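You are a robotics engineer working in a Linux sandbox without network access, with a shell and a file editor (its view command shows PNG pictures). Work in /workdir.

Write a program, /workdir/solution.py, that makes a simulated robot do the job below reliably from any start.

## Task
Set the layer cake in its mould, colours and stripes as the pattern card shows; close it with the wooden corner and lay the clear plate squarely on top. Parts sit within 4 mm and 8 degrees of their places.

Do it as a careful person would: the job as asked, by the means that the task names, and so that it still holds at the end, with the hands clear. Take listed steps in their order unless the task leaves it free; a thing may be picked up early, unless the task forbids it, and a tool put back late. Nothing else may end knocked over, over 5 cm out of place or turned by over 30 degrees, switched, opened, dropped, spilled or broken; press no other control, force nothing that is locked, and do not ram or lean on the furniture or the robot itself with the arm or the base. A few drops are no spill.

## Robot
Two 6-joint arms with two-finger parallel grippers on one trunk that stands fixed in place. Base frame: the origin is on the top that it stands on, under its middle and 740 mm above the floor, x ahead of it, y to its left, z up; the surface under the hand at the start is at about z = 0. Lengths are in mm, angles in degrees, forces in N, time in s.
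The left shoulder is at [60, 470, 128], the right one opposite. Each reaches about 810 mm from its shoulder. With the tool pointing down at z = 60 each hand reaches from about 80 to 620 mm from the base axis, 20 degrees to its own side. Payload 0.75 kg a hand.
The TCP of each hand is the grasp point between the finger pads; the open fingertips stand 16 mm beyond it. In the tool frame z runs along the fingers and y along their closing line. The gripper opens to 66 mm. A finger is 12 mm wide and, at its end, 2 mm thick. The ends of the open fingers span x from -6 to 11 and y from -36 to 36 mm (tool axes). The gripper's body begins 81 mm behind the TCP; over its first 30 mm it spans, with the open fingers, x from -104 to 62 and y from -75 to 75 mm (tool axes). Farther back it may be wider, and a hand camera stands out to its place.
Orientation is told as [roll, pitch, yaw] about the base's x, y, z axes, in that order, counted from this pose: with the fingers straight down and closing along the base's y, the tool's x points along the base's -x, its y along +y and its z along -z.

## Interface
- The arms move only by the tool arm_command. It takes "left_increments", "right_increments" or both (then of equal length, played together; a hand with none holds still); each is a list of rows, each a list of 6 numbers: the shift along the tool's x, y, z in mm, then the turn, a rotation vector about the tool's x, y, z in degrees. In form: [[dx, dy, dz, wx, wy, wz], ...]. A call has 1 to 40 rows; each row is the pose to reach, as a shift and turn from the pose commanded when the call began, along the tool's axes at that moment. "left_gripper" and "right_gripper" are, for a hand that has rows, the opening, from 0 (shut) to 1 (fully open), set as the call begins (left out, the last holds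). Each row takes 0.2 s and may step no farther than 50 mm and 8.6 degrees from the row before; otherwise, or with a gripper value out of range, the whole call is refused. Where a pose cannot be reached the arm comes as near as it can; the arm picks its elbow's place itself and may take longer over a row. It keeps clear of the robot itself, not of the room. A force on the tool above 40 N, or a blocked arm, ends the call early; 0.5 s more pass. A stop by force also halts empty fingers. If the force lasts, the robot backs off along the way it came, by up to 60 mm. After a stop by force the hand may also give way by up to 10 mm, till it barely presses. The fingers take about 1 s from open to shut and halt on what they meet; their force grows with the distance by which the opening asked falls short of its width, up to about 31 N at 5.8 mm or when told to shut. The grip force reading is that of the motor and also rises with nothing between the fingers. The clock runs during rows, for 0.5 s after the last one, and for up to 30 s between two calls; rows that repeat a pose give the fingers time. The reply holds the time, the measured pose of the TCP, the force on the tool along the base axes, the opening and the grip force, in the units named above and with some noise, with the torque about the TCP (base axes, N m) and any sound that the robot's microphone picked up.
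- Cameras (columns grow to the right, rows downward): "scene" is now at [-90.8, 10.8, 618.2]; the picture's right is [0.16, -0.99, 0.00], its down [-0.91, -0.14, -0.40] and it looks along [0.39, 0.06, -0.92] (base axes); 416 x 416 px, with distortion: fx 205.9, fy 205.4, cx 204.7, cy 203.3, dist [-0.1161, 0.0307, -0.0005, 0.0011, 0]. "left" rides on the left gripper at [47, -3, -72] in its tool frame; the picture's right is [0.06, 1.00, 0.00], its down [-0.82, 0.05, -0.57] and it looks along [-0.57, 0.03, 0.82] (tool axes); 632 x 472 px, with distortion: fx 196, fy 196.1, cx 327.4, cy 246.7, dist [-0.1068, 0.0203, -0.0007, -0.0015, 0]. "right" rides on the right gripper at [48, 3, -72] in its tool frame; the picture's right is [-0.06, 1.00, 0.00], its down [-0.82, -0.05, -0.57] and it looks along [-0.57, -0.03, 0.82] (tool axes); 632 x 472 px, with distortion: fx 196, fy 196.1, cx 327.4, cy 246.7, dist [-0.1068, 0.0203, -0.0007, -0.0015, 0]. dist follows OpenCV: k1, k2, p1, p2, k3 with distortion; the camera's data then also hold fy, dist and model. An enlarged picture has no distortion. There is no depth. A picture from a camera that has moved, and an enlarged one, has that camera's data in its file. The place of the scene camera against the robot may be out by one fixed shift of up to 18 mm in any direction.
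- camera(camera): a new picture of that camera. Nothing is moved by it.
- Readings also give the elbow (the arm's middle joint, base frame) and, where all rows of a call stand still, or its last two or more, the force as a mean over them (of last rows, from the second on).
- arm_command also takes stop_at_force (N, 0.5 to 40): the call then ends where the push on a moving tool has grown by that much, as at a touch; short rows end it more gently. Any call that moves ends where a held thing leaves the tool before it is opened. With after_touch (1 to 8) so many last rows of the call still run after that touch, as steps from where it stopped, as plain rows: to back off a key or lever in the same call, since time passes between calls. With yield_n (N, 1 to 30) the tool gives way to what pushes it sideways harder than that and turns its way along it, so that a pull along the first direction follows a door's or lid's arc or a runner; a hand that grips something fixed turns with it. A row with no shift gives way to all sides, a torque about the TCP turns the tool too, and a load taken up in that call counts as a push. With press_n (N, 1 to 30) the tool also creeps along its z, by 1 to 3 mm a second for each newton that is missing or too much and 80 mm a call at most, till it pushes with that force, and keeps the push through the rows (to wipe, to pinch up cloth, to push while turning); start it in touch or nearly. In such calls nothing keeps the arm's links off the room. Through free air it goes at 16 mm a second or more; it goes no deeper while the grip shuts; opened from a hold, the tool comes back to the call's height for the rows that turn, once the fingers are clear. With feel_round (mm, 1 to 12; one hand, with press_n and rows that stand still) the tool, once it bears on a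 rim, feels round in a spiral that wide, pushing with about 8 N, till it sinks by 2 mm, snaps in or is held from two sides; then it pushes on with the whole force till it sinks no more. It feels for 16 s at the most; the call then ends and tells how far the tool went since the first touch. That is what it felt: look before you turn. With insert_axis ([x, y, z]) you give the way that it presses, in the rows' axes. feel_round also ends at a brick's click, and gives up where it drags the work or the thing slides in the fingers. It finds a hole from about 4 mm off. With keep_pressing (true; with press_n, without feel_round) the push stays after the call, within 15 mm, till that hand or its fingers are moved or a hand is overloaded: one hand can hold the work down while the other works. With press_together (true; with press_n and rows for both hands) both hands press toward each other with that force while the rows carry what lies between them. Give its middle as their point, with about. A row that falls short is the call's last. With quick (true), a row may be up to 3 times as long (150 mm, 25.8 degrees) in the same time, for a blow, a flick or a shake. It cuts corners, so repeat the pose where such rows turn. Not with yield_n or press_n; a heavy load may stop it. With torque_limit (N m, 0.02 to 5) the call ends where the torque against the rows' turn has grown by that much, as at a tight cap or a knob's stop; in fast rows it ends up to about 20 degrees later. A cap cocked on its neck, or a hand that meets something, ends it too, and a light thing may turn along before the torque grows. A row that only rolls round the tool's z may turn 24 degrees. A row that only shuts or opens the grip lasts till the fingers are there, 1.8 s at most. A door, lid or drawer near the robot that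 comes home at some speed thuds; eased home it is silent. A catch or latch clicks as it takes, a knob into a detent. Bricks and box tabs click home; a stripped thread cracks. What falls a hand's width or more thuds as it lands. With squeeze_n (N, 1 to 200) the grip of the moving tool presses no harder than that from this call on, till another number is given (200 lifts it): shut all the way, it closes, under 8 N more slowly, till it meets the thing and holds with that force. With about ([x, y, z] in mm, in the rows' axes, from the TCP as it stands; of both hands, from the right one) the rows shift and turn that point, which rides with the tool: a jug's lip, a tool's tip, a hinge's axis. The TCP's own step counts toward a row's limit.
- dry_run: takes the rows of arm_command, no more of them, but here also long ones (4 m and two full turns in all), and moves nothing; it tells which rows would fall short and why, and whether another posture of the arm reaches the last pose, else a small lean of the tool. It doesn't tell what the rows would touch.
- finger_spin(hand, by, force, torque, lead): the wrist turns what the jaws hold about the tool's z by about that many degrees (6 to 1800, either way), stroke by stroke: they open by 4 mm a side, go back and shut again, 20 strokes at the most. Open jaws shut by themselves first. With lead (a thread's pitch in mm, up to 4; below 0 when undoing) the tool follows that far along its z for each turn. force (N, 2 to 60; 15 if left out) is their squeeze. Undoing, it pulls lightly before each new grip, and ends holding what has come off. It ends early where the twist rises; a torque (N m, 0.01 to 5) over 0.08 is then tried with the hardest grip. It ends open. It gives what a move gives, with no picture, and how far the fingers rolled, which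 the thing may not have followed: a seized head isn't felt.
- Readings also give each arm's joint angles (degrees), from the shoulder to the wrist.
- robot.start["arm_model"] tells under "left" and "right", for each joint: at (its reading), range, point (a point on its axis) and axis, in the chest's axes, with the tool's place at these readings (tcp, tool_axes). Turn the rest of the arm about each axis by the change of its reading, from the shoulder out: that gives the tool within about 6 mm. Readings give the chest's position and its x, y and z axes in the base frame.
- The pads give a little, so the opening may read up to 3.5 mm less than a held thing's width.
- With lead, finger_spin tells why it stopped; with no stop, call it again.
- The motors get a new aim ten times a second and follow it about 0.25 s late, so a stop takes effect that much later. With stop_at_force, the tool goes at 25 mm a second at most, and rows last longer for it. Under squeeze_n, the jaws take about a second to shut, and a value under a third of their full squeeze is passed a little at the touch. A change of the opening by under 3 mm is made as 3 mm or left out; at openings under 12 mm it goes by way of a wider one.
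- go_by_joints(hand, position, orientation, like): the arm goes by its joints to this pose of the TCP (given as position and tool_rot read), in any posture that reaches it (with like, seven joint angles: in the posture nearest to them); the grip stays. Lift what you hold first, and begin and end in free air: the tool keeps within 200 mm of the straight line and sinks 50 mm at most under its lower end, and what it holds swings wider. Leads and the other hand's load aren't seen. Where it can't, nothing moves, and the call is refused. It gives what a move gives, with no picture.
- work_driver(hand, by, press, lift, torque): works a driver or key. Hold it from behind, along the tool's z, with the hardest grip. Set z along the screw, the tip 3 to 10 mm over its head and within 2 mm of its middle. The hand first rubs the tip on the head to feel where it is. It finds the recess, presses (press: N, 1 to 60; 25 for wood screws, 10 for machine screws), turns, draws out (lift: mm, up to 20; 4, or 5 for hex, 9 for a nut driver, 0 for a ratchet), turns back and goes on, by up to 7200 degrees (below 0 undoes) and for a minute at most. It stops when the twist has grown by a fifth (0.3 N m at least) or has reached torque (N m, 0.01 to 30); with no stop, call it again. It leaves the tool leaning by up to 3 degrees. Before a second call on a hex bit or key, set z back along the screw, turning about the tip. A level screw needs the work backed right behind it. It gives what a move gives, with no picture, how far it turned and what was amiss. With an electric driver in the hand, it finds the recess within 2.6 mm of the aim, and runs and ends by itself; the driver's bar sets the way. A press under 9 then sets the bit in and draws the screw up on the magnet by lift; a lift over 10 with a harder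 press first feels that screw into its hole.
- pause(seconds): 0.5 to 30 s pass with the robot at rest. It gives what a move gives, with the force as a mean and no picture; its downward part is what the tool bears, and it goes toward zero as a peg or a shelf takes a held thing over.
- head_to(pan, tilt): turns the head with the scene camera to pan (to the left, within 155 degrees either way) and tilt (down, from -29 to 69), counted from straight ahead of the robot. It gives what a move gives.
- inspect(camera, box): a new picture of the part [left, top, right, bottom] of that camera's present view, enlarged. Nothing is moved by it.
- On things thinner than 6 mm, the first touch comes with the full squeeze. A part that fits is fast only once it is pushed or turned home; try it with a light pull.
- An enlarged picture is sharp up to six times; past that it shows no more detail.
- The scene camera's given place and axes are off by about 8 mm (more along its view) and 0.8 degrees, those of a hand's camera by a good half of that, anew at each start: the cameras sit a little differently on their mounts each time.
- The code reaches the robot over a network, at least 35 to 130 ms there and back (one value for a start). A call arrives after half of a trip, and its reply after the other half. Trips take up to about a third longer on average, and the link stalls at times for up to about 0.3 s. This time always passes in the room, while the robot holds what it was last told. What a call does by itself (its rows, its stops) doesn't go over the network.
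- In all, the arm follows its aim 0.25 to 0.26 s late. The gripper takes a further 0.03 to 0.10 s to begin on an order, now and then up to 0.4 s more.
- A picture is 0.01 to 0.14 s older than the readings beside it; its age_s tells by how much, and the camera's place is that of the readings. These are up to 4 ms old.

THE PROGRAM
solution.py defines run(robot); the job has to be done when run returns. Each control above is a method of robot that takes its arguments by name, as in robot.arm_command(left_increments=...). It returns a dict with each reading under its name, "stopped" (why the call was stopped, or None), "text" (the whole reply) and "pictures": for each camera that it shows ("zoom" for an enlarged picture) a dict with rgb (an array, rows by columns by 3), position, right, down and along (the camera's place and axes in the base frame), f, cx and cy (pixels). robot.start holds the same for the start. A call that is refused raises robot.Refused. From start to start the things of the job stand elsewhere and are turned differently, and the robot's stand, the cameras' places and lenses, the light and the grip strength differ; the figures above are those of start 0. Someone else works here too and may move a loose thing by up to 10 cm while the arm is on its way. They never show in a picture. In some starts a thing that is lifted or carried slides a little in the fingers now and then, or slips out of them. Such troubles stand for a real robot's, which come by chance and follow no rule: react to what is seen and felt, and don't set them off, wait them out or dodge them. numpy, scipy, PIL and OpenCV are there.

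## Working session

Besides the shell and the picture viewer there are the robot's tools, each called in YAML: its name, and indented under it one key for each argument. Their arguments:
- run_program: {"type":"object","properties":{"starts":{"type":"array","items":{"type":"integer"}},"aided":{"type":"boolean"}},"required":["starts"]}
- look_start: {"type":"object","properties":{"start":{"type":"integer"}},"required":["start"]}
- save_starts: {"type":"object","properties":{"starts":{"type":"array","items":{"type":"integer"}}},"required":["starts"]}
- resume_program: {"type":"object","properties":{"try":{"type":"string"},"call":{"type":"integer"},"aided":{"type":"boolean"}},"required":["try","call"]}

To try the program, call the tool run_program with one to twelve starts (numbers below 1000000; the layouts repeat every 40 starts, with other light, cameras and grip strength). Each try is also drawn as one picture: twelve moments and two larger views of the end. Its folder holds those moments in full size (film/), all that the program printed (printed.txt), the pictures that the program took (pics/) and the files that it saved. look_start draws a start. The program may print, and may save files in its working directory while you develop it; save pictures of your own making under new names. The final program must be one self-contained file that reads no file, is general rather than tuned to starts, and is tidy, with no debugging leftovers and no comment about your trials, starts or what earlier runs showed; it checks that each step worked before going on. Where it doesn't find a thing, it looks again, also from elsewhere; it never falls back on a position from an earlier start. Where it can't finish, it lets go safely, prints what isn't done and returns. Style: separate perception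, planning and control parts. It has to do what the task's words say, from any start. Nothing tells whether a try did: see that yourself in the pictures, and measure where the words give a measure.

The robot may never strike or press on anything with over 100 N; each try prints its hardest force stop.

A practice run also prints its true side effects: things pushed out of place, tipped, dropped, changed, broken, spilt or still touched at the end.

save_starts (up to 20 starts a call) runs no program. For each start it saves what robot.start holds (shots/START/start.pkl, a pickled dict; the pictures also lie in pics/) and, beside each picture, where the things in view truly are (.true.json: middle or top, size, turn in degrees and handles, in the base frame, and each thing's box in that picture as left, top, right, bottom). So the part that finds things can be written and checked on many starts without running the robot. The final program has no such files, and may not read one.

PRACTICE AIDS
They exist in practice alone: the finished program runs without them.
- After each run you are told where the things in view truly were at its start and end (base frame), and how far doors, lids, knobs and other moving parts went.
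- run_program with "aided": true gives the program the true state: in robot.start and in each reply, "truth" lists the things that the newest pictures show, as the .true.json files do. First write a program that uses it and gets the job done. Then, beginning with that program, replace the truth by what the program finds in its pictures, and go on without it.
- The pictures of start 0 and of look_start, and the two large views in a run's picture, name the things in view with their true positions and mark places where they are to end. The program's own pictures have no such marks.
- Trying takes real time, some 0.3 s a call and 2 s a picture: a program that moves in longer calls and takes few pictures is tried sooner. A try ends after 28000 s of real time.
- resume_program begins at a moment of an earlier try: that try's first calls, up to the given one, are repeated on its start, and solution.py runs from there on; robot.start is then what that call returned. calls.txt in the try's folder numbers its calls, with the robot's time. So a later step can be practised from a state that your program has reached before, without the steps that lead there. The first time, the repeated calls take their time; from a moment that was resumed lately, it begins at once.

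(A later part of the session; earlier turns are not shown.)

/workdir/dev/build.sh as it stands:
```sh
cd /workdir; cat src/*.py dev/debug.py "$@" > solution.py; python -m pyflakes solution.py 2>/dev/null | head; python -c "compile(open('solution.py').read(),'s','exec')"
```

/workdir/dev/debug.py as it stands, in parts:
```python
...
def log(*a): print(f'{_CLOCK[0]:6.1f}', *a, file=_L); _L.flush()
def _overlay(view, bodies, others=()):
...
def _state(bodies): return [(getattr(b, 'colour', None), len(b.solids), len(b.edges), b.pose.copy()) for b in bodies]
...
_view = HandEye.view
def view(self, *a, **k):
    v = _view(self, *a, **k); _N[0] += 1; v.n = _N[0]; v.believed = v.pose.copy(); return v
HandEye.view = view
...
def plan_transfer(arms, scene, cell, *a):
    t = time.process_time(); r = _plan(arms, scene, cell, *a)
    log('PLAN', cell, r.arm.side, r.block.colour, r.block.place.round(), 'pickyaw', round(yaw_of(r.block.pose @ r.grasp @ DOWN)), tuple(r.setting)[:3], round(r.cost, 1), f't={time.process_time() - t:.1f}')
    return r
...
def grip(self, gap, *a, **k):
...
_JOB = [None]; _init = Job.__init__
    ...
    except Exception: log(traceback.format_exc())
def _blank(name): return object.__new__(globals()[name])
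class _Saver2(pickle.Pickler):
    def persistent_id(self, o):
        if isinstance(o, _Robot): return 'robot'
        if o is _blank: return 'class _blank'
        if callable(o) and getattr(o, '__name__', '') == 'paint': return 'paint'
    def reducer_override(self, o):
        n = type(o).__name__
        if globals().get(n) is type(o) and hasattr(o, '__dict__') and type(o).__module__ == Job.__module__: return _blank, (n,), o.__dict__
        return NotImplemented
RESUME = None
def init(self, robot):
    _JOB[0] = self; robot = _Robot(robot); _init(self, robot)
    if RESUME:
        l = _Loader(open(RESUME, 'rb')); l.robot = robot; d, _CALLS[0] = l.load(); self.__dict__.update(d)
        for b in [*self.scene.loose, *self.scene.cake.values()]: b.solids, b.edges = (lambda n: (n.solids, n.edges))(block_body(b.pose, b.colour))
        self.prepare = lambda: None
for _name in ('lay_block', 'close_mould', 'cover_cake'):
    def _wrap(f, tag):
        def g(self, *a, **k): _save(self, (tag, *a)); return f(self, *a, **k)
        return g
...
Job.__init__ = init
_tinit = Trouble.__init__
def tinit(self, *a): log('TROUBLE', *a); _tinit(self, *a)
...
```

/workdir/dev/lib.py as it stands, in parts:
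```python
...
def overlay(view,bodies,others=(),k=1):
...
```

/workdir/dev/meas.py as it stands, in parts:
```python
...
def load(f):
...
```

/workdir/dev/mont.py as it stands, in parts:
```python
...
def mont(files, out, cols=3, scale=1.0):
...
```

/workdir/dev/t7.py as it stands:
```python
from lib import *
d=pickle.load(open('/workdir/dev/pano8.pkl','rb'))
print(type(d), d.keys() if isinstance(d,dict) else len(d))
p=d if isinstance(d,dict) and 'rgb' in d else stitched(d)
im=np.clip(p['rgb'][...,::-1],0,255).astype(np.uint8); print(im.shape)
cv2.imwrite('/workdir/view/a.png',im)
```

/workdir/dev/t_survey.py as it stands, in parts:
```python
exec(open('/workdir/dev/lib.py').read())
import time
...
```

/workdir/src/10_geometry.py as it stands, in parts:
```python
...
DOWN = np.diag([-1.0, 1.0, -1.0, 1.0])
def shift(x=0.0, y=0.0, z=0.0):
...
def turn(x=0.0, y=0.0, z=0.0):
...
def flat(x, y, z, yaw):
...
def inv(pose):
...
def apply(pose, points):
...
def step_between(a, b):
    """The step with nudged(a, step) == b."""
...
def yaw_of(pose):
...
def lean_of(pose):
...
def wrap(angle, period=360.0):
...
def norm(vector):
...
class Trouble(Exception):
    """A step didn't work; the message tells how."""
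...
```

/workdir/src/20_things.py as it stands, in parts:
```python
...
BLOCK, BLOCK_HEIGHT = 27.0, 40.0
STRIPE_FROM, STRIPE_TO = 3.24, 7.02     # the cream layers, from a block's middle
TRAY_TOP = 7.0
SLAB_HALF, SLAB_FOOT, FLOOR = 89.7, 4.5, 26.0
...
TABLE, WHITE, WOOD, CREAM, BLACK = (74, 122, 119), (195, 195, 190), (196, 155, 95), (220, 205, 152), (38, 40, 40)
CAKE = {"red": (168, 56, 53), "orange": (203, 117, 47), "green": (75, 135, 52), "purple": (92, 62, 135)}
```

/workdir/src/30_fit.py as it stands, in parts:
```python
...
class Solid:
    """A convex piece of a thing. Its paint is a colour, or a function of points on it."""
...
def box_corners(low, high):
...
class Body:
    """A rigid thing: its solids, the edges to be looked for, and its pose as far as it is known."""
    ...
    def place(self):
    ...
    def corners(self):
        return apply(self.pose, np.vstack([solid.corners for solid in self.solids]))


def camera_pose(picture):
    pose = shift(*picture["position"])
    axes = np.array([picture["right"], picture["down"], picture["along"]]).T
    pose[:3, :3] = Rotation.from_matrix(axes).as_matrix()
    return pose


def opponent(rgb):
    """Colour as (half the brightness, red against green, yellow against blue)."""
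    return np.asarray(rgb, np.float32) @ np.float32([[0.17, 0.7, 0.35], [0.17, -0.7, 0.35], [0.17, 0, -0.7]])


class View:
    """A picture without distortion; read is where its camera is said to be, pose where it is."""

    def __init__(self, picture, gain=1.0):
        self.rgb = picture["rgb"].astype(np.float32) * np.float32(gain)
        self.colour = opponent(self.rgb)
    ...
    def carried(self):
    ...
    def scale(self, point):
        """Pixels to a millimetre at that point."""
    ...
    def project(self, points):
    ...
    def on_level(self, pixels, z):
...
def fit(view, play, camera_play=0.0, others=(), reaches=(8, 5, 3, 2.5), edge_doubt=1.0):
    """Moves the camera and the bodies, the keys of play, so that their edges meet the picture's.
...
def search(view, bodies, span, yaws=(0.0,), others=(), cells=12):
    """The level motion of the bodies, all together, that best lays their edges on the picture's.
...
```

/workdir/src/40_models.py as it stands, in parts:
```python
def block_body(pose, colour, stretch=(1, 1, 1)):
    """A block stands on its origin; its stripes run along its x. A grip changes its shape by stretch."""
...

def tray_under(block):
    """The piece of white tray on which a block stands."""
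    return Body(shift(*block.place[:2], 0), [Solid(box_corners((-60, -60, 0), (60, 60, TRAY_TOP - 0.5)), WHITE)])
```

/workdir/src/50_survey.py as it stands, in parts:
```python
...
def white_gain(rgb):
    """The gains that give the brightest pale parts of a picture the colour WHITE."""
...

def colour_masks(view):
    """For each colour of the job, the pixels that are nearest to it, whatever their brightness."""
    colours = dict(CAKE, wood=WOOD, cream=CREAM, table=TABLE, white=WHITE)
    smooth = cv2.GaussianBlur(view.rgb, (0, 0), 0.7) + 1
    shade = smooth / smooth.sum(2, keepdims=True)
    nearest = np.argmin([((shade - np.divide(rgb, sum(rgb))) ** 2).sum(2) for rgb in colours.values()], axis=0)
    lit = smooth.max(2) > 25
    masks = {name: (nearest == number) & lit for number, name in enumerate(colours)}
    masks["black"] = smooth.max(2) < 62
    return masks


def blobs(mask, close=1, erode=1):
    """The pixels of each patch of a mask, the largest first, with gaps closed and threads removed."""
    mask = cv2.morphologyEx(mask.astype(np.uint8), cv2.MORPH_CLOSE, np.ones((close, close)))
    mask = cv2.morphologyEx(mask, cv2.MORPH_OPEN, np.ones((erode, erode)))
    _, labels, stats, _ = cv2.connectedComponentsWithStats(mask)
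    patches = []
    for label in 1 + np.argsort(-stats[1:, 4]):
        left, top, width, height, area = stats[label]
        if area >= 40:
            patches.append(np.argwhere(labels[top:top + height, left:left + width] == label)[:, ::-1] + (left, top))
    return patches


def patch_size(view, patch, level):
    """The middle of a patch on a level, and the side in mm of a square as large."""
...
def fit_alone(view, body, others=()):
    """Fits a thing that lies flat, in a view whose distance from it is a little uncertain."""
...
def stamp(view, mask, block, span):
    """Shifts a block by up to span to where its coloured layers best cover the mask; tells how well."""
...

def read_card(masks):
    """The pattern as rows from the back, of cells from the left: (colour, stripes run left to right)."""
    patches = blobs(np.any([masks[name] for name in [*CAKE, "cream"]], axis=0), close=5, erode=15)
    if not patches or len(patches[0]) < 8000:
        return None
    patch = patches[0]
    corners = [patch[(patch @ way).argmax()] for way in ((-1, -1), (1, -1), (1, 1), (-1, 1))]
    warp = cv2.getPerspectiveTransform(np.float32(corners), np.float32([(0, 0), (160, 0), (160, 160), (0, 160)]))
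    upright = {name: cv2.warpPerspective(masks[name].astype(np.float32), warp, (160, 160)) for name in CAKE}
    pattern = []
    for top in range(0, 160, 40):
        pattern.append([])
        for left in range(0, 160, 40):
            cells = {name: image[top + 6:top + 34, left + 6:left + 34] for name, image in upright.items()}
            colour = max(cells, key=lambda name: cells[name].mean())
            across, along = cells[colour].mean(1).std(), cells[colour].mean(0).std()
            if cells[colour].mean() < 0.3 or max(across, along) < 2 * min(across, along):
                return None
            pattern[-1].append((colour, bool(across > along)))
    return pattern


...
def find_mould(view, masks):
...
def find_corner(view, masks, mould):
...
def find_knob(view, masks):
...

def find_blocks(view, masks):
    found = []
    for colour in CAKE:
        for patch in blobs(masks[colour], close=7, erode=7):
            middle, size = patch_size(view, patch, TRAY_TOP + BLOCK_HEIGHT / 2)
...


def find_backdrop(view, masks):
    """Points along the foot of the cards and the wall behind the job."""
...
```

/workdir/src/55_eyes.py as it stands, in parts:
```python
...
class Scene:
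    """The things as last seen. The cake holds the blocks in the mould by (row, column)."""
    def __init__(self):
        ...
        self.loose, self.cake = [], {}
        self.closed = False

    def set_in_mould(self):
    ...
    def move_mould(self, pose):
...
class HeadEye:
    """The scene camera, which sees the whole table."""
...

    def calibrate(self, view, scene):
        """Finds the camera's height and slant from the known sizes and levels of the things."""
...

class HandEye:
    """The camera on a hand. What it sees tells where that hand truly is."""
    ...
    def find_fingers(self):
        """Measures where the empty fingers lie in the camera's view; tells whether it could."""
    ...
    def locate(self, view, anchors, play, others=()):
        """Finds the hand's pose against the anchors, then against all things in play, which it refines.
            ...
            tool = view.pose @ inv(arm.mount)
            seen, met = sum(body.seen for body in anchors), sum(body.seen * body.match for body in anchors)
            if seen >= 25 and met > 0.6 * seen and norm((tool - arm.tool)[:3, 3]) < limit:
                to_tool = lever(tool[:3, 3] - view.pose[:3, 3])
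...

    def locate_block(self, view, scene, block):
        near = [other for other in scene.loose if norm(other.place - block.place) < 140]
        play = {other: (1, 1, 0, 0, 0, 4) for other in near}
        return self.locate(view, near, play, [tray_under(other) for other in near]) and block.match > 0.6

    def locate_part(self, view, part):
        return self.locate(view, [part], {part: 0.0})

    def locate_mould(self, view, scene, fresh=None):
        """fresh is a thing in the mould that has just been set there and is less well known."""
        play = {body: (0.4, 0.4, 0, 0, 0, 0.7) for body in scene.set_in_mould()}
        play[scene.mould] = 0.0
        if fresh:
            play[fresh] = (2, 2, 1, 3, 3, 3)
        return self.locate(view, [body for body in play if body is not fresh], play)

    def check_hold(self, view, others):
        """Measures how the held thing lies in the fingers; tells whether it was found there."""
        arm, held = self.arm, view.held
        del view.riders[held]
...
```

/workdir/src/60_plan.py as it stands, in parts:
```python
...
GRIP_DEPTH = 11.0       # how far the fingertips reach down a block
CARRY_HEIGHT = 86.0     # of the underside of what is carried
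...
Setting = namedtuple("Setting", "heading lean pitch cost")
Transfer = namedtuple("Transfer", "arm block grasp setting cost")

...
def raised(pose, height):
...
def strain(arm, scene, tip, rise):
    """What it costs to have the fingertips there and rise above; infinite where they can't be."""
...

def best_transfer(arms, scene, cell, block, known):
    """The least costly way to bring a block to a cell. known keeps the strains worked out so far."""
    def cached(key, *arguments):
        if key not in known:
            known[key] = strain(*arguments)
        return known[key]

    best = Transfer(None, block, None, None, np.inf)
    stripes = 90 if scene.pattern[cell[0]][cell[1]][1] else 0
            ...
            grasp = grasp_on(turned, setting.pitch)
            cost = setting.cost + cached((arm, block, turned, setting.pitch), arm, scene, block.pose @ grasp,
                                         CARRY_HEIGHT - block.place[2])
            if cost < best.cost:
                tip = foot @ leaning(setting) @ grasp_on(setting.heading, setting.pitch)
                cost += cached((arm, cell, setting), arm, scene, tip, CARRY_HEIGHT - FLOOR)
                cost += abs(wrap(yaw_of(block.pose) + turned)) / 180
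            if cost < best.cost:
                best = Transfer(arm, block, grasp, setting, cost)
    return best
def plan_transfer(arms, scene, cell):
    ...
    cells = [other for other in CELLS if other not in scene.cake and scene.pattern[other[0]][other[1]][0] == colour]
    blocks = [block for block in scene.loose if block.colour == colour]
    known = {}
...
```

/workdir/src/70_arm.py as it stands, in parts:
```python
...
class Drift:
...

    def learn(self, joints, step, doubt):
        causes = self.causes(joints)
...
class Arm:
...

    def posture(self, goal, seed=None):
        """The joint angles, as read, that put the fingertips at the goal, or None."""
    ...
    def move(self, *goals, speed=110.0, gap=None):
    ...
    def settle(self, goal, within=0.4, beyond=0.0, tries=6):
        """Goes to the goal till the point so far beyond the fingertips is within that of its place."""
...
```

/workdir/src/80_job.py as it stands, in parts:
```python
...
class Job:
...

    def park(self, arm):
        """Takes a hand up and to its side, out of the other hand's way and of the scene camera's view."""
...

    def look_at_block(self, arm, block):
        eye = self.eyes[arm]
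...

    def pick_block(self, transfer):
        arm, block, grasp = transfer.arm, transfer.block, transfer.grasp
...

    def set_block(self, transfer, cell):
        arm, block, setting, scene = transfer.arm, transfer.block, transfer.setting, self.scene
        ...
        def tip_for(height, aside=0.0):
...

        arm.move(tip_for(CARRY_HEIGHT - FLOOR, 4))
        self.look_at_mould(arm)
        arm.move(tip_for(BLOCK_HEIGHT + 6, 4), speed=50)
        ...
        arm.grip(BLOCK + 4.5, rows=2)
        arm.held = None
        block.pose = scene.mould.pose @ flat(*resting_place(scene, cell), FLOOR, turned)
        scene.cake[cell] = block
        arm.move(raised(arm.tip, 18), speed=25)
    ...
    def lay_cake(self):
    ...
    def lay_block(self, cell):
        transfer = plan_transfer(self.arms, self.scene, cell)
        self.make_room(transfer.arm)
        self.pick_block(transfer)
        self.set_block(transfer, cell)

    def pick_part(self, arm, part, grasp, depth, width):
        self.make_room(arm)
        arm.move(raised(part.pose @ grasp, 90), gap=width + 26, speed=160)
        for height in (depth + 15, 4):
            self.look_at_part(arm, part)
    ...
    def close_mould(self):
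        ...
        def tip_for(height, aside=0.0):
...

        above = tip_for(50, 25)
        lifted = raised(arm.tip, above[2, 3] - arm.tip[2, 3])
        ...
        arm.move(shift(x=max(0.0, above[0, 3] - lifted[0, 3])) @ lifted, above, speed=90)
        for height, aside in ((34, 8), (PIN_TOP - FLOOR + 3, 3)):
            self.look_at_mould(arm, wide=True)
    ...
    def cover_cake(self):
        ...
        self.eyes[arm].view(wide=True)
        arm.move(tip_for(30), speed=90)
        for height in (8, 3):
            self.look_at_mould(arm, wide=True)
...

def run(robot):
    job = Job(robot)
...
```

```bash
cd /workdir && python - <<'EOF'
def sub(f,a,b):
    s=open(f).read(); assert a in s,(f,a); open(f,'w').write(s.replace(a,b))
def between(f,a,b,new):
    s=open(f).read(); i=s.index(a); j=s.index(b,i) if b else len(s); open(f,'w').write(s[:i]+new+s[j:])

sub('src/20_things.py','TRAY_TOP = 7.0','''RESTS = [np.eye(4)] + [shift(z=BLOCK / 2) @ turn(*over) @ shift(z=-BLOCK_HEIGHT / 2)
                       for over in ((0, 90), (90, 0))]  # a block upright, and on either kind of side
TRAY_TOP = 7.0''')
sub('src/30_fit.py','''        return apply(self.pose, np.vstack([solid.corners for solid in self.solids]))
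''','''        return apply(self.pose, np.vstack([solid.corners for solid in self.solids]))

    @property
    def middle(self):
        return self.corners().mean(0)

    @property
    def level(self):
        return self.corners()[:, 2].min()

    def distance(self, points):
        """How near the nearest of the points comes, at the least."""
        local = apply(inv(self.pose), points)
        return min((local @ solid.planes[:, :3].T + solid.planes[:, 3]).max(1).min() for solid in self.solids)


def share_met(bodies):
    """The share of all their expected edges that the latest fit has found."""
    return sum(body.seen * body.match for body in bodies) / max(30.0, sum(body.seen for body in bodies))
''')
between('src/40_models.py','def tray_under',None,'''def trays_under(blocks):
    """The pieces of white tray on which some of the blocks stand."""
    piece = Solid(box_corners((-60, -60, 0), (60, 60, TRAY_TOP - 0.5)), WHITE)
    return [Body(shift(*block.middle[:2], 0), [piece]) for block in blocks if abs(block.level - TRAY_TOP) < 3.5]
''')
sub('src/50_survey.py','''def read_card(masks):''','''def stamp_block(view, mask, colour, foot, span):
    """The block near that foot point that explains the mask best, upright if that will do; and how well."""
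    best = (0.0, None)
    for rest in RESTS:
        for yaw in range(0, 180, 10):
            guess = block_body(flat(*foot, yaw) @ rest, colour)
            best = max(best, (stamp(view, mask, guess, span), guess), key=lambda entry: entry[0])
        if best[0] > 0.7:
            break
    return best


def without(view, mask, bodies):
    """The mask with the bodies blotted out."""
    mask = mask.astype(np.uint8)
    for body in bodies:
        for solid in body.solids:
            hull = cv2.convexHull(view.project(apply(body.pose, solid.corners)).round().astype(np.int32))
            cv2.fillConvexPoly(mask, hull, 0)
            cv2.polylines(mask, [hull], True, 0, 3)
    return mask


def follow(view, bodies):
    """The level motion that the bodies have made all together, or None if they aren't to be seen."""
    pose = view.pose
    for span, yaws in ((10, (0,)), (110, np.arange(-30, 31, 3))):
        view.pose = inv(search(view, bodies, span, yaws, cells=int(3 + span / 3))[1]) @ pose
        fit(view, dict.fromkeys(bodies, 0.0), (6, 6, 2, 0, 0, 3))
        motion, view.pose = pose @ inv(view.pose), pose
        if share_met(bodies) > 0.55:
            return shift(z=-motion[2, 3]) @ motion
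    return None


def read_card(masks):''')
between('src/50_survey.py','def find_blocks','def find_backdrop','''def level_under(view, masks, scene, pixel):
    """The height of what a block seen at that pixel rests on: the cake, the mould, a tray or the table."""
    on_floor = view.on_level(pixel, FLOOR + BLOCK / 2)
    if any(block.distance([on_floor]) < 4 for block in scene.cake.values()):
        return FLOOR + BLOCK_HEIGHT
    if np.abs(apply(inv(scene.mould.pose), on_floor)[:2]).max() < SLAB_HALF:
        return FLOOR
    around = view.around([view.on_level(pixel, TRAY_TOP)], 30 * view.scale(on_floor))
    left, top = np.rint(view.centre - around.centre).astype(int)
    white, table = (masks[name][top:top + around.size[1], left:left + around.size[0]].sum() for name in ("white", "table"))
    return TRAY_TOP if white > 0.7 * table else 0.0


def find_blocks(view, masks, scene):
    """The blocks that the scene doesn't know of."""
    found = []
    for colour in CAKE:
        mask = without(view, masks[colour], scene.things())
        for patch in blobs(mask, close=7, erode=7):
            level = level_under(view, masks, scene, patch.mean(0))
            middle, size = patch_size(view, patch, level + BLOCK_HEIGHT / 2)
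            if 16 < size < 60 and middle[0] < 540:
                found.append(stamp_block(view, mask, colour, (*middle[:2], level), 12))
    blocks = []
    for score, block in sorted(found, key=lambda entry: -entry[0]):
        if score > 0.5 and all(norm(block.middle - other.middle) > 20 for other in blocks):
            if fit_alone(view, block, trays_under([block]) + scene.things()).match > 0.5:
                blocks.append(block)
    return blocks


''')
sub('src/55_eyes.py','''        self.closed = False
''','''        self.closed = self.covered = False
        self.held = set()

    def things(self):
        """All that rests on the table or in the mould."""
        things = [self.mould, self.corner, self.plate, *self.cake.values(), *self.loose]
        return [thing for thing in things if thing and thing not in self.held]

    def missing(self):
        """The names of what the job needs and isn't known."""
        names = [name for name in ("pattern", "mould", "corner", "plate") if not getattr(self, name)]
        known = [thing.colour for thing in [*self.things(), *self.held]]
        needed = [colour for row in self.pattern or [] for colour, _ in row]
        return names + [colour + " block" for colour in CAKE if known.count(colour) < needed.count(colour)]
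''')
between('src/55_eyes.py','    def calibrate(','class HandEye','''    def survey(self, scene, attempt):
        """Brings the scene up to date with a new view, but for what the hands hold."""
        view = self.view(attempt)
        masks = colour_masks(view)
        scene.pattern = scene.pattern or read_card(masks)
        if scene.mould:
            motion = follow(view, scene.set_in_mould())
            if motion is None:
                raise Trouble("the mould can't be found")
            scene.move_mould(motion @ scene.mould.pose)
        else:
            scene.mould = find_mould(view, masks)
            if not scene.mould:
                raise Trouble("the mould can't be found")
        if not scene.closed and scene.corner not in scene.held:
            scene.corner = find_corner(view, masks, scene.mould)
        if not scene.covered and scene.plate not in scene.held:
            scene.plate = find_knob(view, masks)
        if scene.loose:
            fit(view, dict.fromkeys(scene.loose, (3, 3, 0, 0, 0, 3)), others=trays_under(scene.loose), reaches=(5, 3, 2.5))
            scene.loose = [block for block in scene.loose if block.match > 0.45]
        scene.loose += find_blocks(view, masks, scene)
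        if scene.missing():
            raise Trouble(f"the {', '.join(scene.missing())} can't be found")
        if scene.backdrop is None:
            self.calibrate(view, scene)
            scene.backdrop = find_backdrop(view, masks)

    def calibrate(self, view, scene):
        """Finds the camera's height and slant from the known sizes and levels of the things."""
        fit(view, dict.fromkeys(scene.things(), (15, 15, 0, 0, 0, 3)), (0, 0, 12, 0.8, 0.8, 0),
            trays_under(scene.loose), reaches=(5, 4, 3, 2.5))
        self.correction = inv(view.read) @ view.pose


''')
sub('src/55_eyes.py','''            seen, met = sum(body.seen for body in anchors), sum(body.seen * body.match for body in anchors)
            if seen >= 25 and met > 0.6 * seen and norm''','''            if share_met(anchors) > 0.6 and norm''')
between('src/55_eyes.py','    def locate_block(','    def locate_part','''    def locate_block(self, view, scene, block):
        """Finds the hand's pose among the things round a loose block, and that block's own pose."""
        play = {other: (1, 1, 0, 0, 0, 4) for other in scene.loose if norm(other.place - block.place) < 140}
        if norm(scene.mould.place - block.place) < 150:
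            play.update(dict.fromkeys(scene.set_in_mould(), 0.0))
        ground = trays_under(scene.loose)
        if not self.locate(view, list(play), play, ground):
            return False
        if block.match < 0.7:
            others = [other for other in play if other is not block]
            mask = without(view, colour_masks(view)[block.colour], others)
            guess = stamp_block(view, mask, block.colour, (*block.middle[:2], block.level), 12)[1]
            if guess:
                fit(view, {guess: (3, 3, 3, 3, 3, 6)}, others=others + ground, reaches=(12, 8, 5, 3, 2.5))
                if guess.match > max(0.6, block.match):
                    block.pose, block.match = guess.pose, guess.match
        return block.match > 0.6

''')

sub('src/60_plan.py','"arm block grasp setting cost"','"arm block grasp gap setting cost"')
sub('src/60_plan.py','Transfer(None, block, None, None, np.inf)','Transfer(None, block, None, None, None, np.inf)')
sub('src/60_plan.py','def best_transfer(','''def finger_points(gap):
    """Points all over the ends of the open fingers, in the fingertips' frame."""
    return [(x, side * (gap / 2 + thick), -back) for back in (0, 4, 8, 12, 17, 24, 32, 42) for side in (-1, 1)
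            for x in np.linspace(-5 - 0.367 * back, 5 + 0.2 * back, 4) for thick in (0, 1.65 + 0.435 * back)]


def opening_for(scene, block, tip):
    """The widest opening that lets the fingers round a block, and what it costs."""
    near = [thing for thing in scene.things() if thing is not block and thing.distance([tip[:3, 3]]) < 70]
    for slack, cost in ((18, 0.0), (12, 0.5), (8, 2.0), (5, 5.0)):
        points = apply(tip, finger_points(BLOCK + slack))
        if all(thing.distance(points) > 1 + slack / 6 for thing in near):
            return BLOCK + slack, cost
    return None, np.inf


def route(start, goal):
    """The poses by which a hand gets from start to goal in front of the mast and the shoulders."""
    rear, front = sorted([start, goal], key=lambda pose: pose[0, 3])
    if rear[0, 3] > 125 or abs(start[1, 3] - goal[1, 3]) < 80:
        return [goal]
    return [shift(x=front[0, 3] - rear[0, 3]) @ rear, goal]


def best_transfer(''')
between('src/60_plan.py','''            cost = setting.cost + cached(''','''            if cost < best.cost:
                tip = foot''','''            gap, cost = cached(opening_for, (block, turned % 180, setting.pitch), scene, block, block.pose @ grasp)
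            cost += setting.cost + cached(strain, (arm, block, turned, setting.pitch), arm, scene, block.pose @ grasp,
                                          CARRY_HEIGHT - block.place[2])
''')
sub('src/60_plan.py','''    def cached(key, *arguments):
        if key not in known:
            known[key] = strain(*arguments)
''','''    def cached(function, key, *arguments):
        if key not in known:
            known[key] = function(*arguments)
''')
sub('src/60_plan.py','(block, turned % 180, setting.pitch)','(block, turned, setting.pitch)')
sub('src/60_plan.py','cached((arm, cell, setting)','cached(strain, (arm, cell, setting)')
sub('src/60_plan.py','Transfer(arm, block, grasp, setting, cost)','Transfer(arm, block, grasp, gap, setting, cost)')
sub('src/60_plan.py','if block.colour == colour]','if block.colour == colour and lean_of(block.pose) < 20]')
sub('src/70_arm.py','''    def learn(self, joints, step, doubt):''','''    def forget_latest(self):
        self.latest = np.full(6, 1000.0)

    def learn(self, joints, step, doubt):''')

between('src/80_job.py','    def park(','    def look_at_block','''    def travel(self, arm, goal, speed=160.0, gap=None):
        """Takes a hand straight up, till it and its load are above all things, and over to the goal."""
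        lowest = arm.held_level() if arm.held else arm.tip[2, 3] - 15
        start = raised(arm.tip, max(0.0, CARRY_HEIGHT - lowest))
        if lowest < CARRY_HEIGHT - 8:
            arm.move(start, speed=70)
        arm.move(*route(start, goal), speed=speed, gap=gap)

    def park(self, arm):
        """Takes a hand to its side, out of the other hand's way and of the scene camera's view."""
        goal = shift(230, 470 if arm.side == "left" else -470, 190) @ DOWN
        if norm(arm.tip[:3, 3] - goal[:3, 3]) > 40:
            self.travel(arm, goal)

    def make_room(self, arm):
        for other in self.arms:
            if other is not arm:
                self.park(other)

    def prepare(self):
        for arm in self.arms:
            self.park(arm)
            for gap in (60, 45, 30):
                arm.grip(gap)
                if self.eyes[arm].find_fingers():
                    break
            else:
                raise Trouble(f"the {arm.side} fingers can't be made out")

    def survey(self):
        """Clears the view and finds all things anew, from other angles too if need be."""
        for arm in self.arms:
            self.park(arm)
            arm.drift.forget_latest()
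            eye = self.eyes[arm]
            if arm.held and not eye.check_hold(eye.view(wide=not arm.held.colour), []):
                arm.held = None
        self.scene.held = {arm.held for arm in self.arms if arm.held}
        for attempt in range(len(self.head.AIMS)):
            try:
                return self.head.survey(self.scene, attempt)
            except Trouble as trouble:
                latest = trouble
        raise latest

''')
between('src/80_job.py','    def pick_block(','    def set_block','''    def pick_block(self, arm, block, grasp, gap):
        planned = block.pose
        self.make_room(arm)
        self.travel(arm, raised(block.pose @ grasp, CARRY_HEIGHT - block.level), gap=gap)
        for height, speed in ((GRIP_DEPTH + 12, 110), (4, 50), (None, None)):
            self.look_at_block(arm, block)
            change = step_between(planned, block.pose)
            if norm(change[:3]) > 6 or norm(change[3:]) > 15:
                raise Trouble(f"the {block.colour} block lies otherwise than planned for")
            if height:
                arm.move(raised(block.pose @ grasp, height), speed=speed)
        arm.settle(block.pose @ grasp, within=1.0)
        arm.grip(BLOCK - 3, squeeze=3.0, rows=3)
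        self.scene.loose.remove(block)
        arm.held, arm.hold = block, inv(arm.tip) @ block.pose

''')
sub('src/80_job.py','''        arm.move(tip_for(CARRY_HEIGHT - FLOOR, 4))
''','''        self.travel(arm, tip_for(CARRY_HEIGHT - FLOOR, 4), speed=110)
''')
sub('src/80_job.py','''        self.make_room(transfer.arm)
        self.pick_block(transfer)
''','''        self.pick_block(transfer.arm, transfer.block, transfer.grasp, transfer.gap)
''')
sub('src/80_job.py','''        arm.move(raised(part.pose @ grasp, 90), gap=width + 26, speed=160)
''','''        self.travel(arm, raised(part.pose @ grasp, 90), gap=width + 26)
''')
between('src/80_job.py','        above = tip_for(50, 25)','        for height, aside in','''        self.travel(arm, tip_for(CARRY_HEIGHT - FLOOR, 20), speed=90)
''')
sub('src/80_job.py','''        arm.move(tip_for(30), speed=90)
''','''        self.travel(arm, tip_for(25), speed=90)
''')
sub('src/80_job.py','''        arm.held = None
        arm.move(raised(arm.tip, 30), speed=30)
''','''        arm.held, scene.covered = None, True
        arm.move(raised(arm.tip, 30), speed=30)
''')
between('src/80_job.py','def run(robot):',None,'''    def work(self):
        self.lay_cake()
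        if not self.scene.closed:
            self.close_mould()
        if not self.scene.covered:
            self.cover_cake()


def run(robot):
    job = Job(robot)
    try:
        job.prepare()
        for _ in range(8):
            job.survey()
            if job.scene.held:
                raise Trouble("something is held")
            try:
                return job.work()
            except Trouble as trouble:
                print(f"Looking again, as {trouble}.")
    except Trouble as trouble:
        print(f"Not done: {trouble}.")
''')
s=open('src/80_job.py').read().replace('\n\n\n    def work','\n\n    def work'); open('src/80_job.py','w').write(s)
sub('src/70_arm.py','''    def posture(self''','''    def held_level(self):
        self.held.pose = self.tip @ self.hold
        return self.held.level

    def posture(self''')
sub('dev/debug.py','''        self.prepare = lambda: None
''','''        self.prepare = lambda: None
        def once(): del self.survey
        self.survey = once
''')
sub('dev/debug.py','''_tinit =''','''_hv = HeadEye.view
def hview(self, *a):
    v = _hv(self, *a); _N[0] += 1; os.makedirs('looks', exist_ok=True); self_n = _N[0]; _HV[:] = [v, self_n]
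    pickle.dump(dict(rgb=np.clip(v.rgb, 0, 255).astype(np.uint8), f=v.f, centre=v.centre, pose=v.pose.copy(), read=v.read), open(f'looks/{self_n:03d}head.pkl', 'wb'))
    with open(f'looks/{self_n:03d}scene.pkl', 'wb') as f: _Saver2(f).dump(_JOB[0].scene)
    return v
HeadEye.view = hview; _HV = []
_hs = HeadEye.survey
def hsurvey(self, scene, attempt):
    t = time.process_time(); old = list(scene.loose)
    try: _hs(self, scene, attempt)
    finally:
        v, n = _HV; cv2.imwrite(f'looks/{n:03d}head.jpg', _overlay(v, scene.things(), trays_under(scene.loose)))
        log('SURVEY', n, attempt, 'mould', scene.mould and (scene.mould.place.round(1), round(yaw_of(scene.mould.pose), 1)), 'loose', len(scene.loose), 'min match', round(min([b.match for b in scene.loose] or [1]), 2), f't={time.process_time() - t:.1f}',
            [(b.colour, b.middle.round(), round(lean_of(b.pose)), round(b.match, 2)) for b in scene.loose if old and b not in old or lean_of(b.pose) > 10])
HeadEye.survey = hsurvey
_tinit =''')
sub('dev/debug.py',"tuple(r.setting)[:3],","tuple(r.setting)[:3], r.gap,")
sub('dev/debug.py',"""    v = _view(self, *a, **k); _N[0] += 1; v.n = _N[0];""","""    v = _view(self, *a, **k); _N[0] += 1; v.n = _N[0]; os.makedirs('looks', exist_ok=True)
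    if self.arm.held and not self.arm.held.colour or a or k: pickle.dump(dict(rgb=np.clip(v.rgb, 0, 255).astype(np.uint8), f=v.f, centre=v.centre, pose=v.pose.copy(), bodies=_state(_JOB[0].scene.things()), riders=_state(v.carried()), gap=self.arm.gap), open(f'looks/{v.n:03d}w.pkl', 'wb'))
    pass;""")
open('dev/lib.py','a').write('''
def _blank(name): return object.__new__(globals()[name])
class _Loader(pickle.Unpickler):
    def persistent_load(self, p): return None if p in ('robot','paint') else globals()[p[6:]]
def repaint(scene):
    for b in [*scene.loose,*scene.cake.values(),*[h for h in scene.held if h.colour]]:
        n=block_body(b.pose,b.colour); b.solids,b.edges=n.solids,n.edges
    return scene
def load_head(path):
    d=pickle.load(open(path+'head.pkl','rb')); P=d['pose']
    v=View(dict(rgb=d['rgb'],f=d['f'],cx=d['centre'][0],cy=d['centre'][1],position=P[:3,3],right=P[:3,0],down=P[:3,1],along=P[:3,2])); v.read=d['read']
    return v,repaint(_Loader(open(path+'scene.pkl','rb')).load())
''')
open('dev/t_survey.py','w').write('''from lib import *
import time
for s in (6,7,8,9,10,11):
    p=pickle.load(open(f'/workdir/dev/pano{s}.pkl','rb')); t=time.time()
    h=HeadEye(None); h.view=lambda a: (lambda v:(setattr(v,'pose',v.read@h.correction),v)[1])(View(p,white_gain(p['rgb']))); sc=Scene()
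    T=json.load(open(f'/workdir/shots/{s}/pics/000_scene.true.json'))['things']
    for k in range(2):
        try: h.survey(sc,0)
        except Trouble as e: print(e)
        bodies=sc.things(); E=[]
        for th in T:
            b=min(bodies,key=lambda b:norm(b.place[:2]-th['centre'][:2])); E.append([*(b.place[:2]-th['centre'][:2]),wrap(yaw_of(b.pose)-th['yaw'],180)])
        E=np.array(E); print(s,round(time.time()-t,1),len(sc.loose),'mould',E[0],'blocks',E[1:].mean(0),E[1:].std(0),np.sort([b.match for b in bodies])[:4],sorted(round(b.level) for b in sc.loose)[::15],max(lean_of(b.pose) for b in sc.loose))
        sc.move_mould(shift(50,-60)@sc.mould.pose@turn(z=10)); sc.loose[3].pose=shift(-30)@sc.loose[3].pose
''')
EOF
sh dev/build.sh; cd dev && python t_survey.py
```

```text
the green block can't be found
6 3.5 15 mould [-13.81  12.16 -89.77] blocks [-14.22   9.34  -2.68] [ 1.11 15.53 20.55] [0.64 0.75 0.81 0.82] [7] 8.537736462515939e-07
the green block can't be found
6 8.7 15 mould [-13.07  12.35 -89.76] blocks [-14.2    9.31  -2.96] [ 1.13 15.52 20.52] [0.64 0.75 0.82 0.88] [7] 1.2074182697257333e-06
7 3.3 16 mould [-3.39  9.73 89.51] blocks [-3.53  8.94 -1.26] [0.67 0.39 0.93] [0.9  0.94 0.94 0.97] [7, 7] 1.4787793334710982e-06
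7 8.6 16 mould [-3.43  9.69 89.52] blocks [-3.52  8.94 -1.03] [0.67 0.38 0.79] [0.9  0.94 0.94 0.97] [7, 7] 1.7075472925031877e-06
8 4.1 16 mould [ -4.76 -15.67  89.41] blocks [ -3.75 -16.09  -1.42] [2.65 0.54 2.78] [0.86 0.89 0.93 0.95] [7, 7] 1.4787793334710982e-06
8 9.8 16 mould [ -5.08 -15.74  89.42] blocks [ -3.76 -16.11  -1.33] [2.64 0.52 2.21] [0.85 0.89 0.95 0.95] [7, 7] 1.4787793334710982e-06
9 4.3 16 mould [ 11.04  -2.53 -89.9 ] blocks [10.97 -3.03 -0.29] [0.36 0.62 0.87] [0.68 0.95 0.95 0.97] [7, 7] 1.2074182697257333e-06
9 10.5 16 mould [ 10.75  -2.53 -89.88] blocks [10.97 -3.03 -0.2 ] [0.36 0.61 0.76] [0.71 0.95 0.96 0.98] [7, 7] 1.4787793334710982e-06
10 3.1 16 mould [  1.87  -2.82 -89.62] blocks [ 2.41 -3.35 -0.04] [1.74 0.63 1.25] [0.86 0.89 0.93 0.95] [7, 7] 1.2074182697257333e-06
10 8.0 16 mould [  1.57  -2.93 -89.62] blocks [ 2.39 -3.34  0.06] [1.74 0.64 1.  ] [0.86 0.89 0.89 0.95] [7, 7] 1.2074182697257333e-06
11 3.1 16 mould [-7.44 -0.62 89.57] blocks [-6.62 -1.24 -1.55] [2.21 0.54 1.58] [0.9  0.91 0.93 0.95] [7, 7] 1.4787793334710982e-06
11 7.8 16 mould [-7.71 -0.74 89.56] blocks [-6.62 -1.24 -1.43] [2.21 0.53 1.36] [0.9  0.91 0.93 0.95] [7, 7] 1.2074182697257333e-06
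```

```bash
cd /workdir/dev && cat > t8.py <<'EOF'
from lib import *
ims=[]
for s in (6,8):
    p=pickle.load(open(f'/workdir/dev/pano{s}.pkl','rb'))
    h=HeadEye(None); v=View(p,white_gain(p['rgb'])); h.view=lambda a:v; sc=Scene()
    try: h.survey(sc,0)
    except Trouble as e: print(e)
    T=json.load(open(f'/workdir/shots/{s}/pics/000_scene.true.json'))['things']
    for th in T[1:]:
        b=min(sc.loose,key=lambda b:norm(b.place[:2]-th['centre'][:2])); print(b.colour,b.place.round(),(b.place[:2]-th['centre'][:2]).round(1),round(wrap(yaw_of(b.pose)-th['yaw'],180)),round(b.match,2),end=' | ')
    print()
    M=colour_masks(v); pts=np.vstack([b.corners() for b in sc.loose]); part=v.around(pts,60)
    ims.append(overlay(part,sc.things(),trays_under(sc.loose),k=1))
    l,t=np.rint(v.centre-part.centre).astype(int); im=np.zeros_like(ims[-1])
    for n,c in dict(CAKE,wood=WOOD,cream=CREAM).items(): im[M[n][t:t+part.size[1],l:l+part.size[0]]]=c[::-1]
    ims.append(im)
mont(ims,'/workdir/view/a.png',1,1)
EOF
python t8.py
```

```text
the green block can't be found
purple [225. 355.   7.] [-13.2  11.4] 2 0.96 | green [ 349. -327.    7.] [-16.1  15.8] 3 0.89 | orange [321. 251.   7.] [-13.8  11.3] 3 1.0 | purple [208. 416.   7.] [-12.7  12.3] 1 0.98 | orange [305. 312.   7.] [-13.3  12.1] 5 1.0 | red [ 285. -202.    7.] [-14.6  14.4] -8 0.83 | red [258. 234.   7.] [-13.1  11.8] 1 1.0 | green [ 351. -202.    7.] [-14.9  14.6] 0 0.82 | green [ 351. -202.    7.] [-15.9 -48.4] -75 0.82 | red [ 284. -326.    7.] [-15.4  15.7] -9 0.75 | red [ 286. -139.    7.] [-14.6  13.7] -1 1.0 | orange [ 350. -264.    7.] [-14.9  16.1] 7 0.94 | purple [286. 377.   7.] [-14.7  15.5] 22 0.64 | orange [241. 294.   7.] [-12.6  11.5] 2 1.0 | green [272. 434.   7.] [-13.2  12.3] 8 0.81 | 
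purple [259. 357.   7.] [ -1.4 -15.6] -2 1.0 | green [ 295. -369.    7.] [ -7.2 -16.9] 0 0.95 | orange [304. 222.   7.] [ -2.  -16.6] -4 1.0 | purple [269. 420.   7.] [ -0.3 -15.1] -6 0.93 | orange [314. 285.   7.] [ -2.  -16.3] -2 0.95 | red [ 221. -247.    7.] [ -6.4 -15.3] 1 0.96 | red [239. 233.   7.] [ -2.3 -16.1] -1 1.0 | green [ 286. -243.    7.] [ -6.7 -15.9] 2 0.89 | green [ 282. -180.    7.] [ -5.8 -15.9] -2 1.0 | red [ 229. -373.    7.] [ -7.1 -16.2] 4 0.97 | red [ 216. -184.    7.] [ -5.8 -15.5] -1 1.0 | orange [ 291. -306.    7.] [ -6.5 -16.8] 2 0.96 | purple [324. 347.   7.] [ -1.3 -16.3] -5 0.95 | orange [249. 295.   7.] [ -1.2 -15.9] -4 0.96 | green [334. 409.   7.] [ -0.3 -16.9] -4 0.86 | 
```

View /workdir/view/a.png

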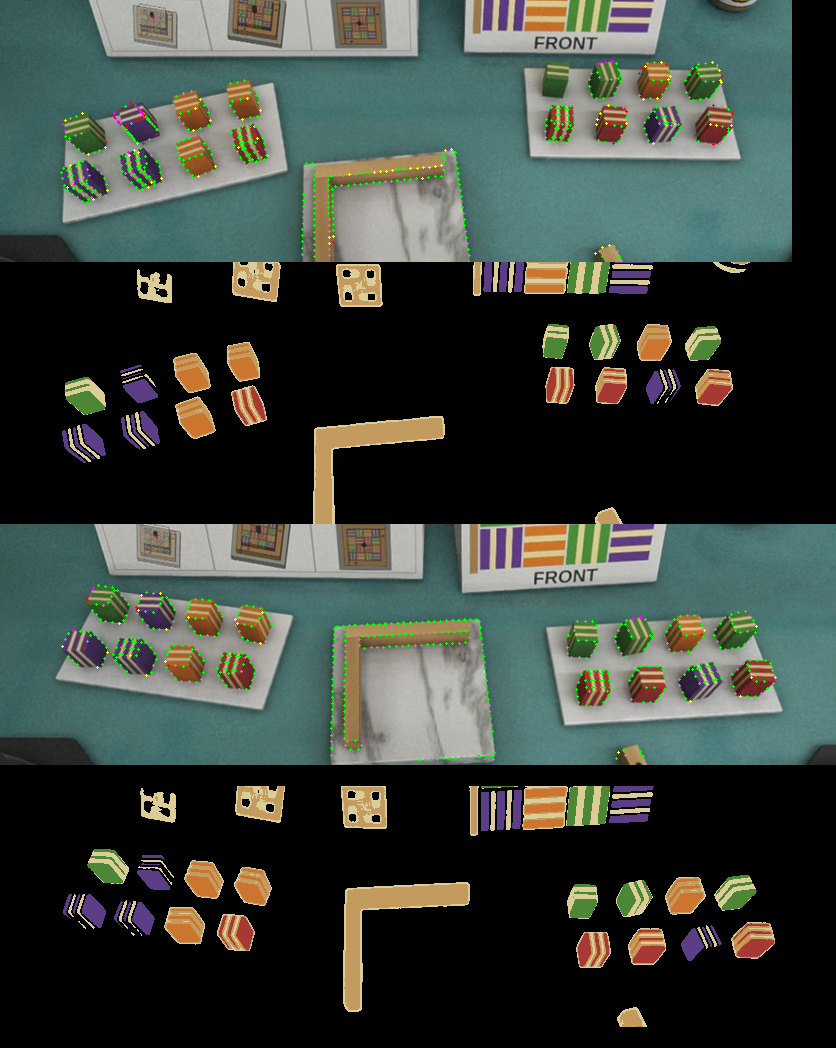

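```bash
cd /workdir && python - <<'EOF'
def sub(f,a,b):
    s=open(f).read(); assert a in s,(f,a); open(f,'w').write(s.replace(a,b))
def between(f,a,b,new):
    s=open(f).read(); i=s.index(a); j=s.index(b,i) if b else len(s); open(f,'w').write(s[:i]+new+s[j:])
between('src/50_survey.py','def colour_masks','def blobs','''def nearest_colours(view, colours):
    """For each named colour, the pixels that are nearest to one of its shades, whatever their brightness."""
    smooth = cv2.GaussianBlur(view.rgb, (0, 0), 0.7) + 1
    hue = smooth / smooth.sum(2, keepdims=True)
    distances = [np.min([((hue - np.float32(rgb) / sum(rgb)) ** 2).sum(2) for rgb in shades], axis=0)
                 for shades in colours.values()]
    nearest, brightness = np.argmin(distances, axis=0), smooth.max(2)
    masks = {name: (nearest == number) & (brightness > 25) for number, name in enumerate(colours)}
    return dict(masks, black=brightness < 62)


def colour_masks(view):
    colours = dict(CAKE, wood=WOOD, cream=CREAM, table=TABLE, white=WHITE)
    return nearest_colours(view, {name: [rgb] for name, rgb in colours.items()})


def cake_masks(view):
    """As colour_masks, but a pixel that is more cake than cream counts as cake."""
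    colours = {name: [rgb, 0.75 * np.array(rgb) + 0.25 * np.array(CREAM)] for name, rgb in CAKE.items()}
    return nearest_colours(view, dict(colours, cream=[CREAM], table=[TABLE], white=[WHITE]))


''')
sub('src/50_survey.py','def find_blocks(view, masks, scene):','def find_blocks(view, scene):')
sub('src/50_survey.py','''know of."""
    found = []''','''know of."""
    masks, found = cake_masks(view), []''')
sub('src/55_eyes.py','find_blocks(view, masks, scene)','find_blocks(view, scene)')
sub('src/55_eyes.py','colour_masks(view)[block.colour]','cake_masks(view)[block.colour]')
EOF
cd dev; cat > t8.py <<'EOF'
from lib import *
import lib
ims=[]
_sb=stamp_block
def sb(*a):
    r=_sb(*a); S.append((round(r[0],2),round(lean_of(r[1].pose)),int(r[1].place[0]))); return r
lib.stamp_block=sb
for s in (6,7,8,9,10,11):
    S=[]
    p=pickle.load(open(f'/workdir/dev/pano{s}.pkl','rb'))
    h=HeadEye(None); v=View(p,white_gain(p['rgb'])); h.view=lambda a:v; sc=Scene()
    try: h.survey(sc,0)
    except Trouble as e: print(e)
    T=json.load(open(f'/workdir/shots/{s}/pics/000_scene.true.json'))['things']; Y=[]
    for th in T[1:]:
        b=min(sc.loose,key=lambda b:norm(b.place[:2]-th['centre'][:2])); Y.append(round(wrap(yaw_of(b.pose)-th['yaw'],180)))
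    print(s,len(sc.loose),Y,np.sort([b.match for b in sc.loose])[:3],sorted(S,reverse=True)[12:])
    M=cake_masks(v); pts=np.vstack([b.corners() for b in sc.loose]); part=v.around(pts,30)
    l,t=np.rint(v.centre-part.centre).astype(int); im=np.zeros((*part.size[::-1],3),np.uint8)
    for n,c in dict(CAKE,cream=CREAM).items(): im[M[n][t:t+part.size[1],l:l+part.size[0]]]=c[::-1]
    ims.append(im)
mont(ims[:3],'/workdir/view/a.png',1,1)
EOF
python t8.py
```

```text
6 17 [1, -3, 2, 1, 1, -2, 1, -1, -2, -1, 0, -4, 2, 1, 0] [0.45 0.82 0.82] [(0.8, 0, 349), (0.78, 0, 287), (0.78, 0, 286), (0.77, 0, 282), (0.51, 0, 469), (0.49, 90, 431), (0.49, 90, 429), (0.46, 0, 473), (0.46, 0, 472), (0.45, 0, 468), (0.35, 90, 306), (0.24, 0, 259)]
the purple block can't be found
7 14 [-87, -1, 1, 83, -1, -1, -1, -1, 1, 0, 0, -2, 2, 1, -2] [0.9  0.97 1.  ] [(0.82, 0, 270), (0.81, 0, 200), (0.58, 90, 522), (0.49, 0, 418), (0.48, 0, 491), (0.48, 0, 410), (0.47, 90, 375), (0.46, 90, 393), (0.46, 90, 240), (0.45, 90, 474), (0.23, 0, 207), (0.2, 0, 223), (0.17, 90, 204)]
8 16 [0, 0, 0, -1, -2, -1, -1, -1, 0, 1, -1, -2, 0, -1, -4] [0.86 0.89 0.95] [(0.82, 0, 222), (0.8, 0, 294), (0.79, 0, 261), (0.78, 0, 326), (0.49, 90, 404), (0.49, 0, 531), (0.49, 0, 441), (0.46, 0, 438), (0.46, 0, 434), (0.45, 90, 416), (0.44, 90, 447), (0.42, 90, 432), (0.41, 90, 498), (0.4, 90, 454), (0.28, 90, 251), (0.21, 90, 226), (0.19, 90, 202)]
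9 16 [0, 0, 1, 0, 0, 0, 0, 0, 0, 0, 1, 1, 1, 0, -1] [0.77 0.95 0.95] [(0.86, 0, 234), (0.84, 0, 271), (0.83, 0, 325), (0.83, 0, 258), (0.49, 0, 494), (0.46, 0, 500), (0.43, 90, 488), (0.42, 90, 482), (0.27, 90, 319), (0.21, 0, 234), (0.19, 0, 234)]
10 16 [0, 1, 0, 0, 2, -1, 1, 0, 1, 1, 0, -2, 1, 0, 2] [0.86 0.89 0.95] [(0.84, 0, 291), (0.83, 0, 340), (0.83, 0, 314), (0.83, 0, 282), (0.51, 0, 473), (0.48, 0, 449), (0.46, 0, 454), (0.46, 0, 449), (0.45, 90, 467), (0.44, 90, 446), (0.21, 90, 254), (0.19, 0, 236)]
11 16 [-1, 0, -1, 0, 1, -2, -1, -1, -2, -2, 0, -1, -1, -1, 0] [0.9  0.9  0.93] [(0.83, 0, 262), (0.83, 0, 231), (0.83, 0, 219), (0.83, 0, 197), (0.48, 0, 450), (0.46, 0, 473), (0.44, 90, 419), (0.44, 90, 409), (0.3, 0, 228), (0.29, 0, 198), (0.22, 0, 226), (0.21, 90, 247)]
```

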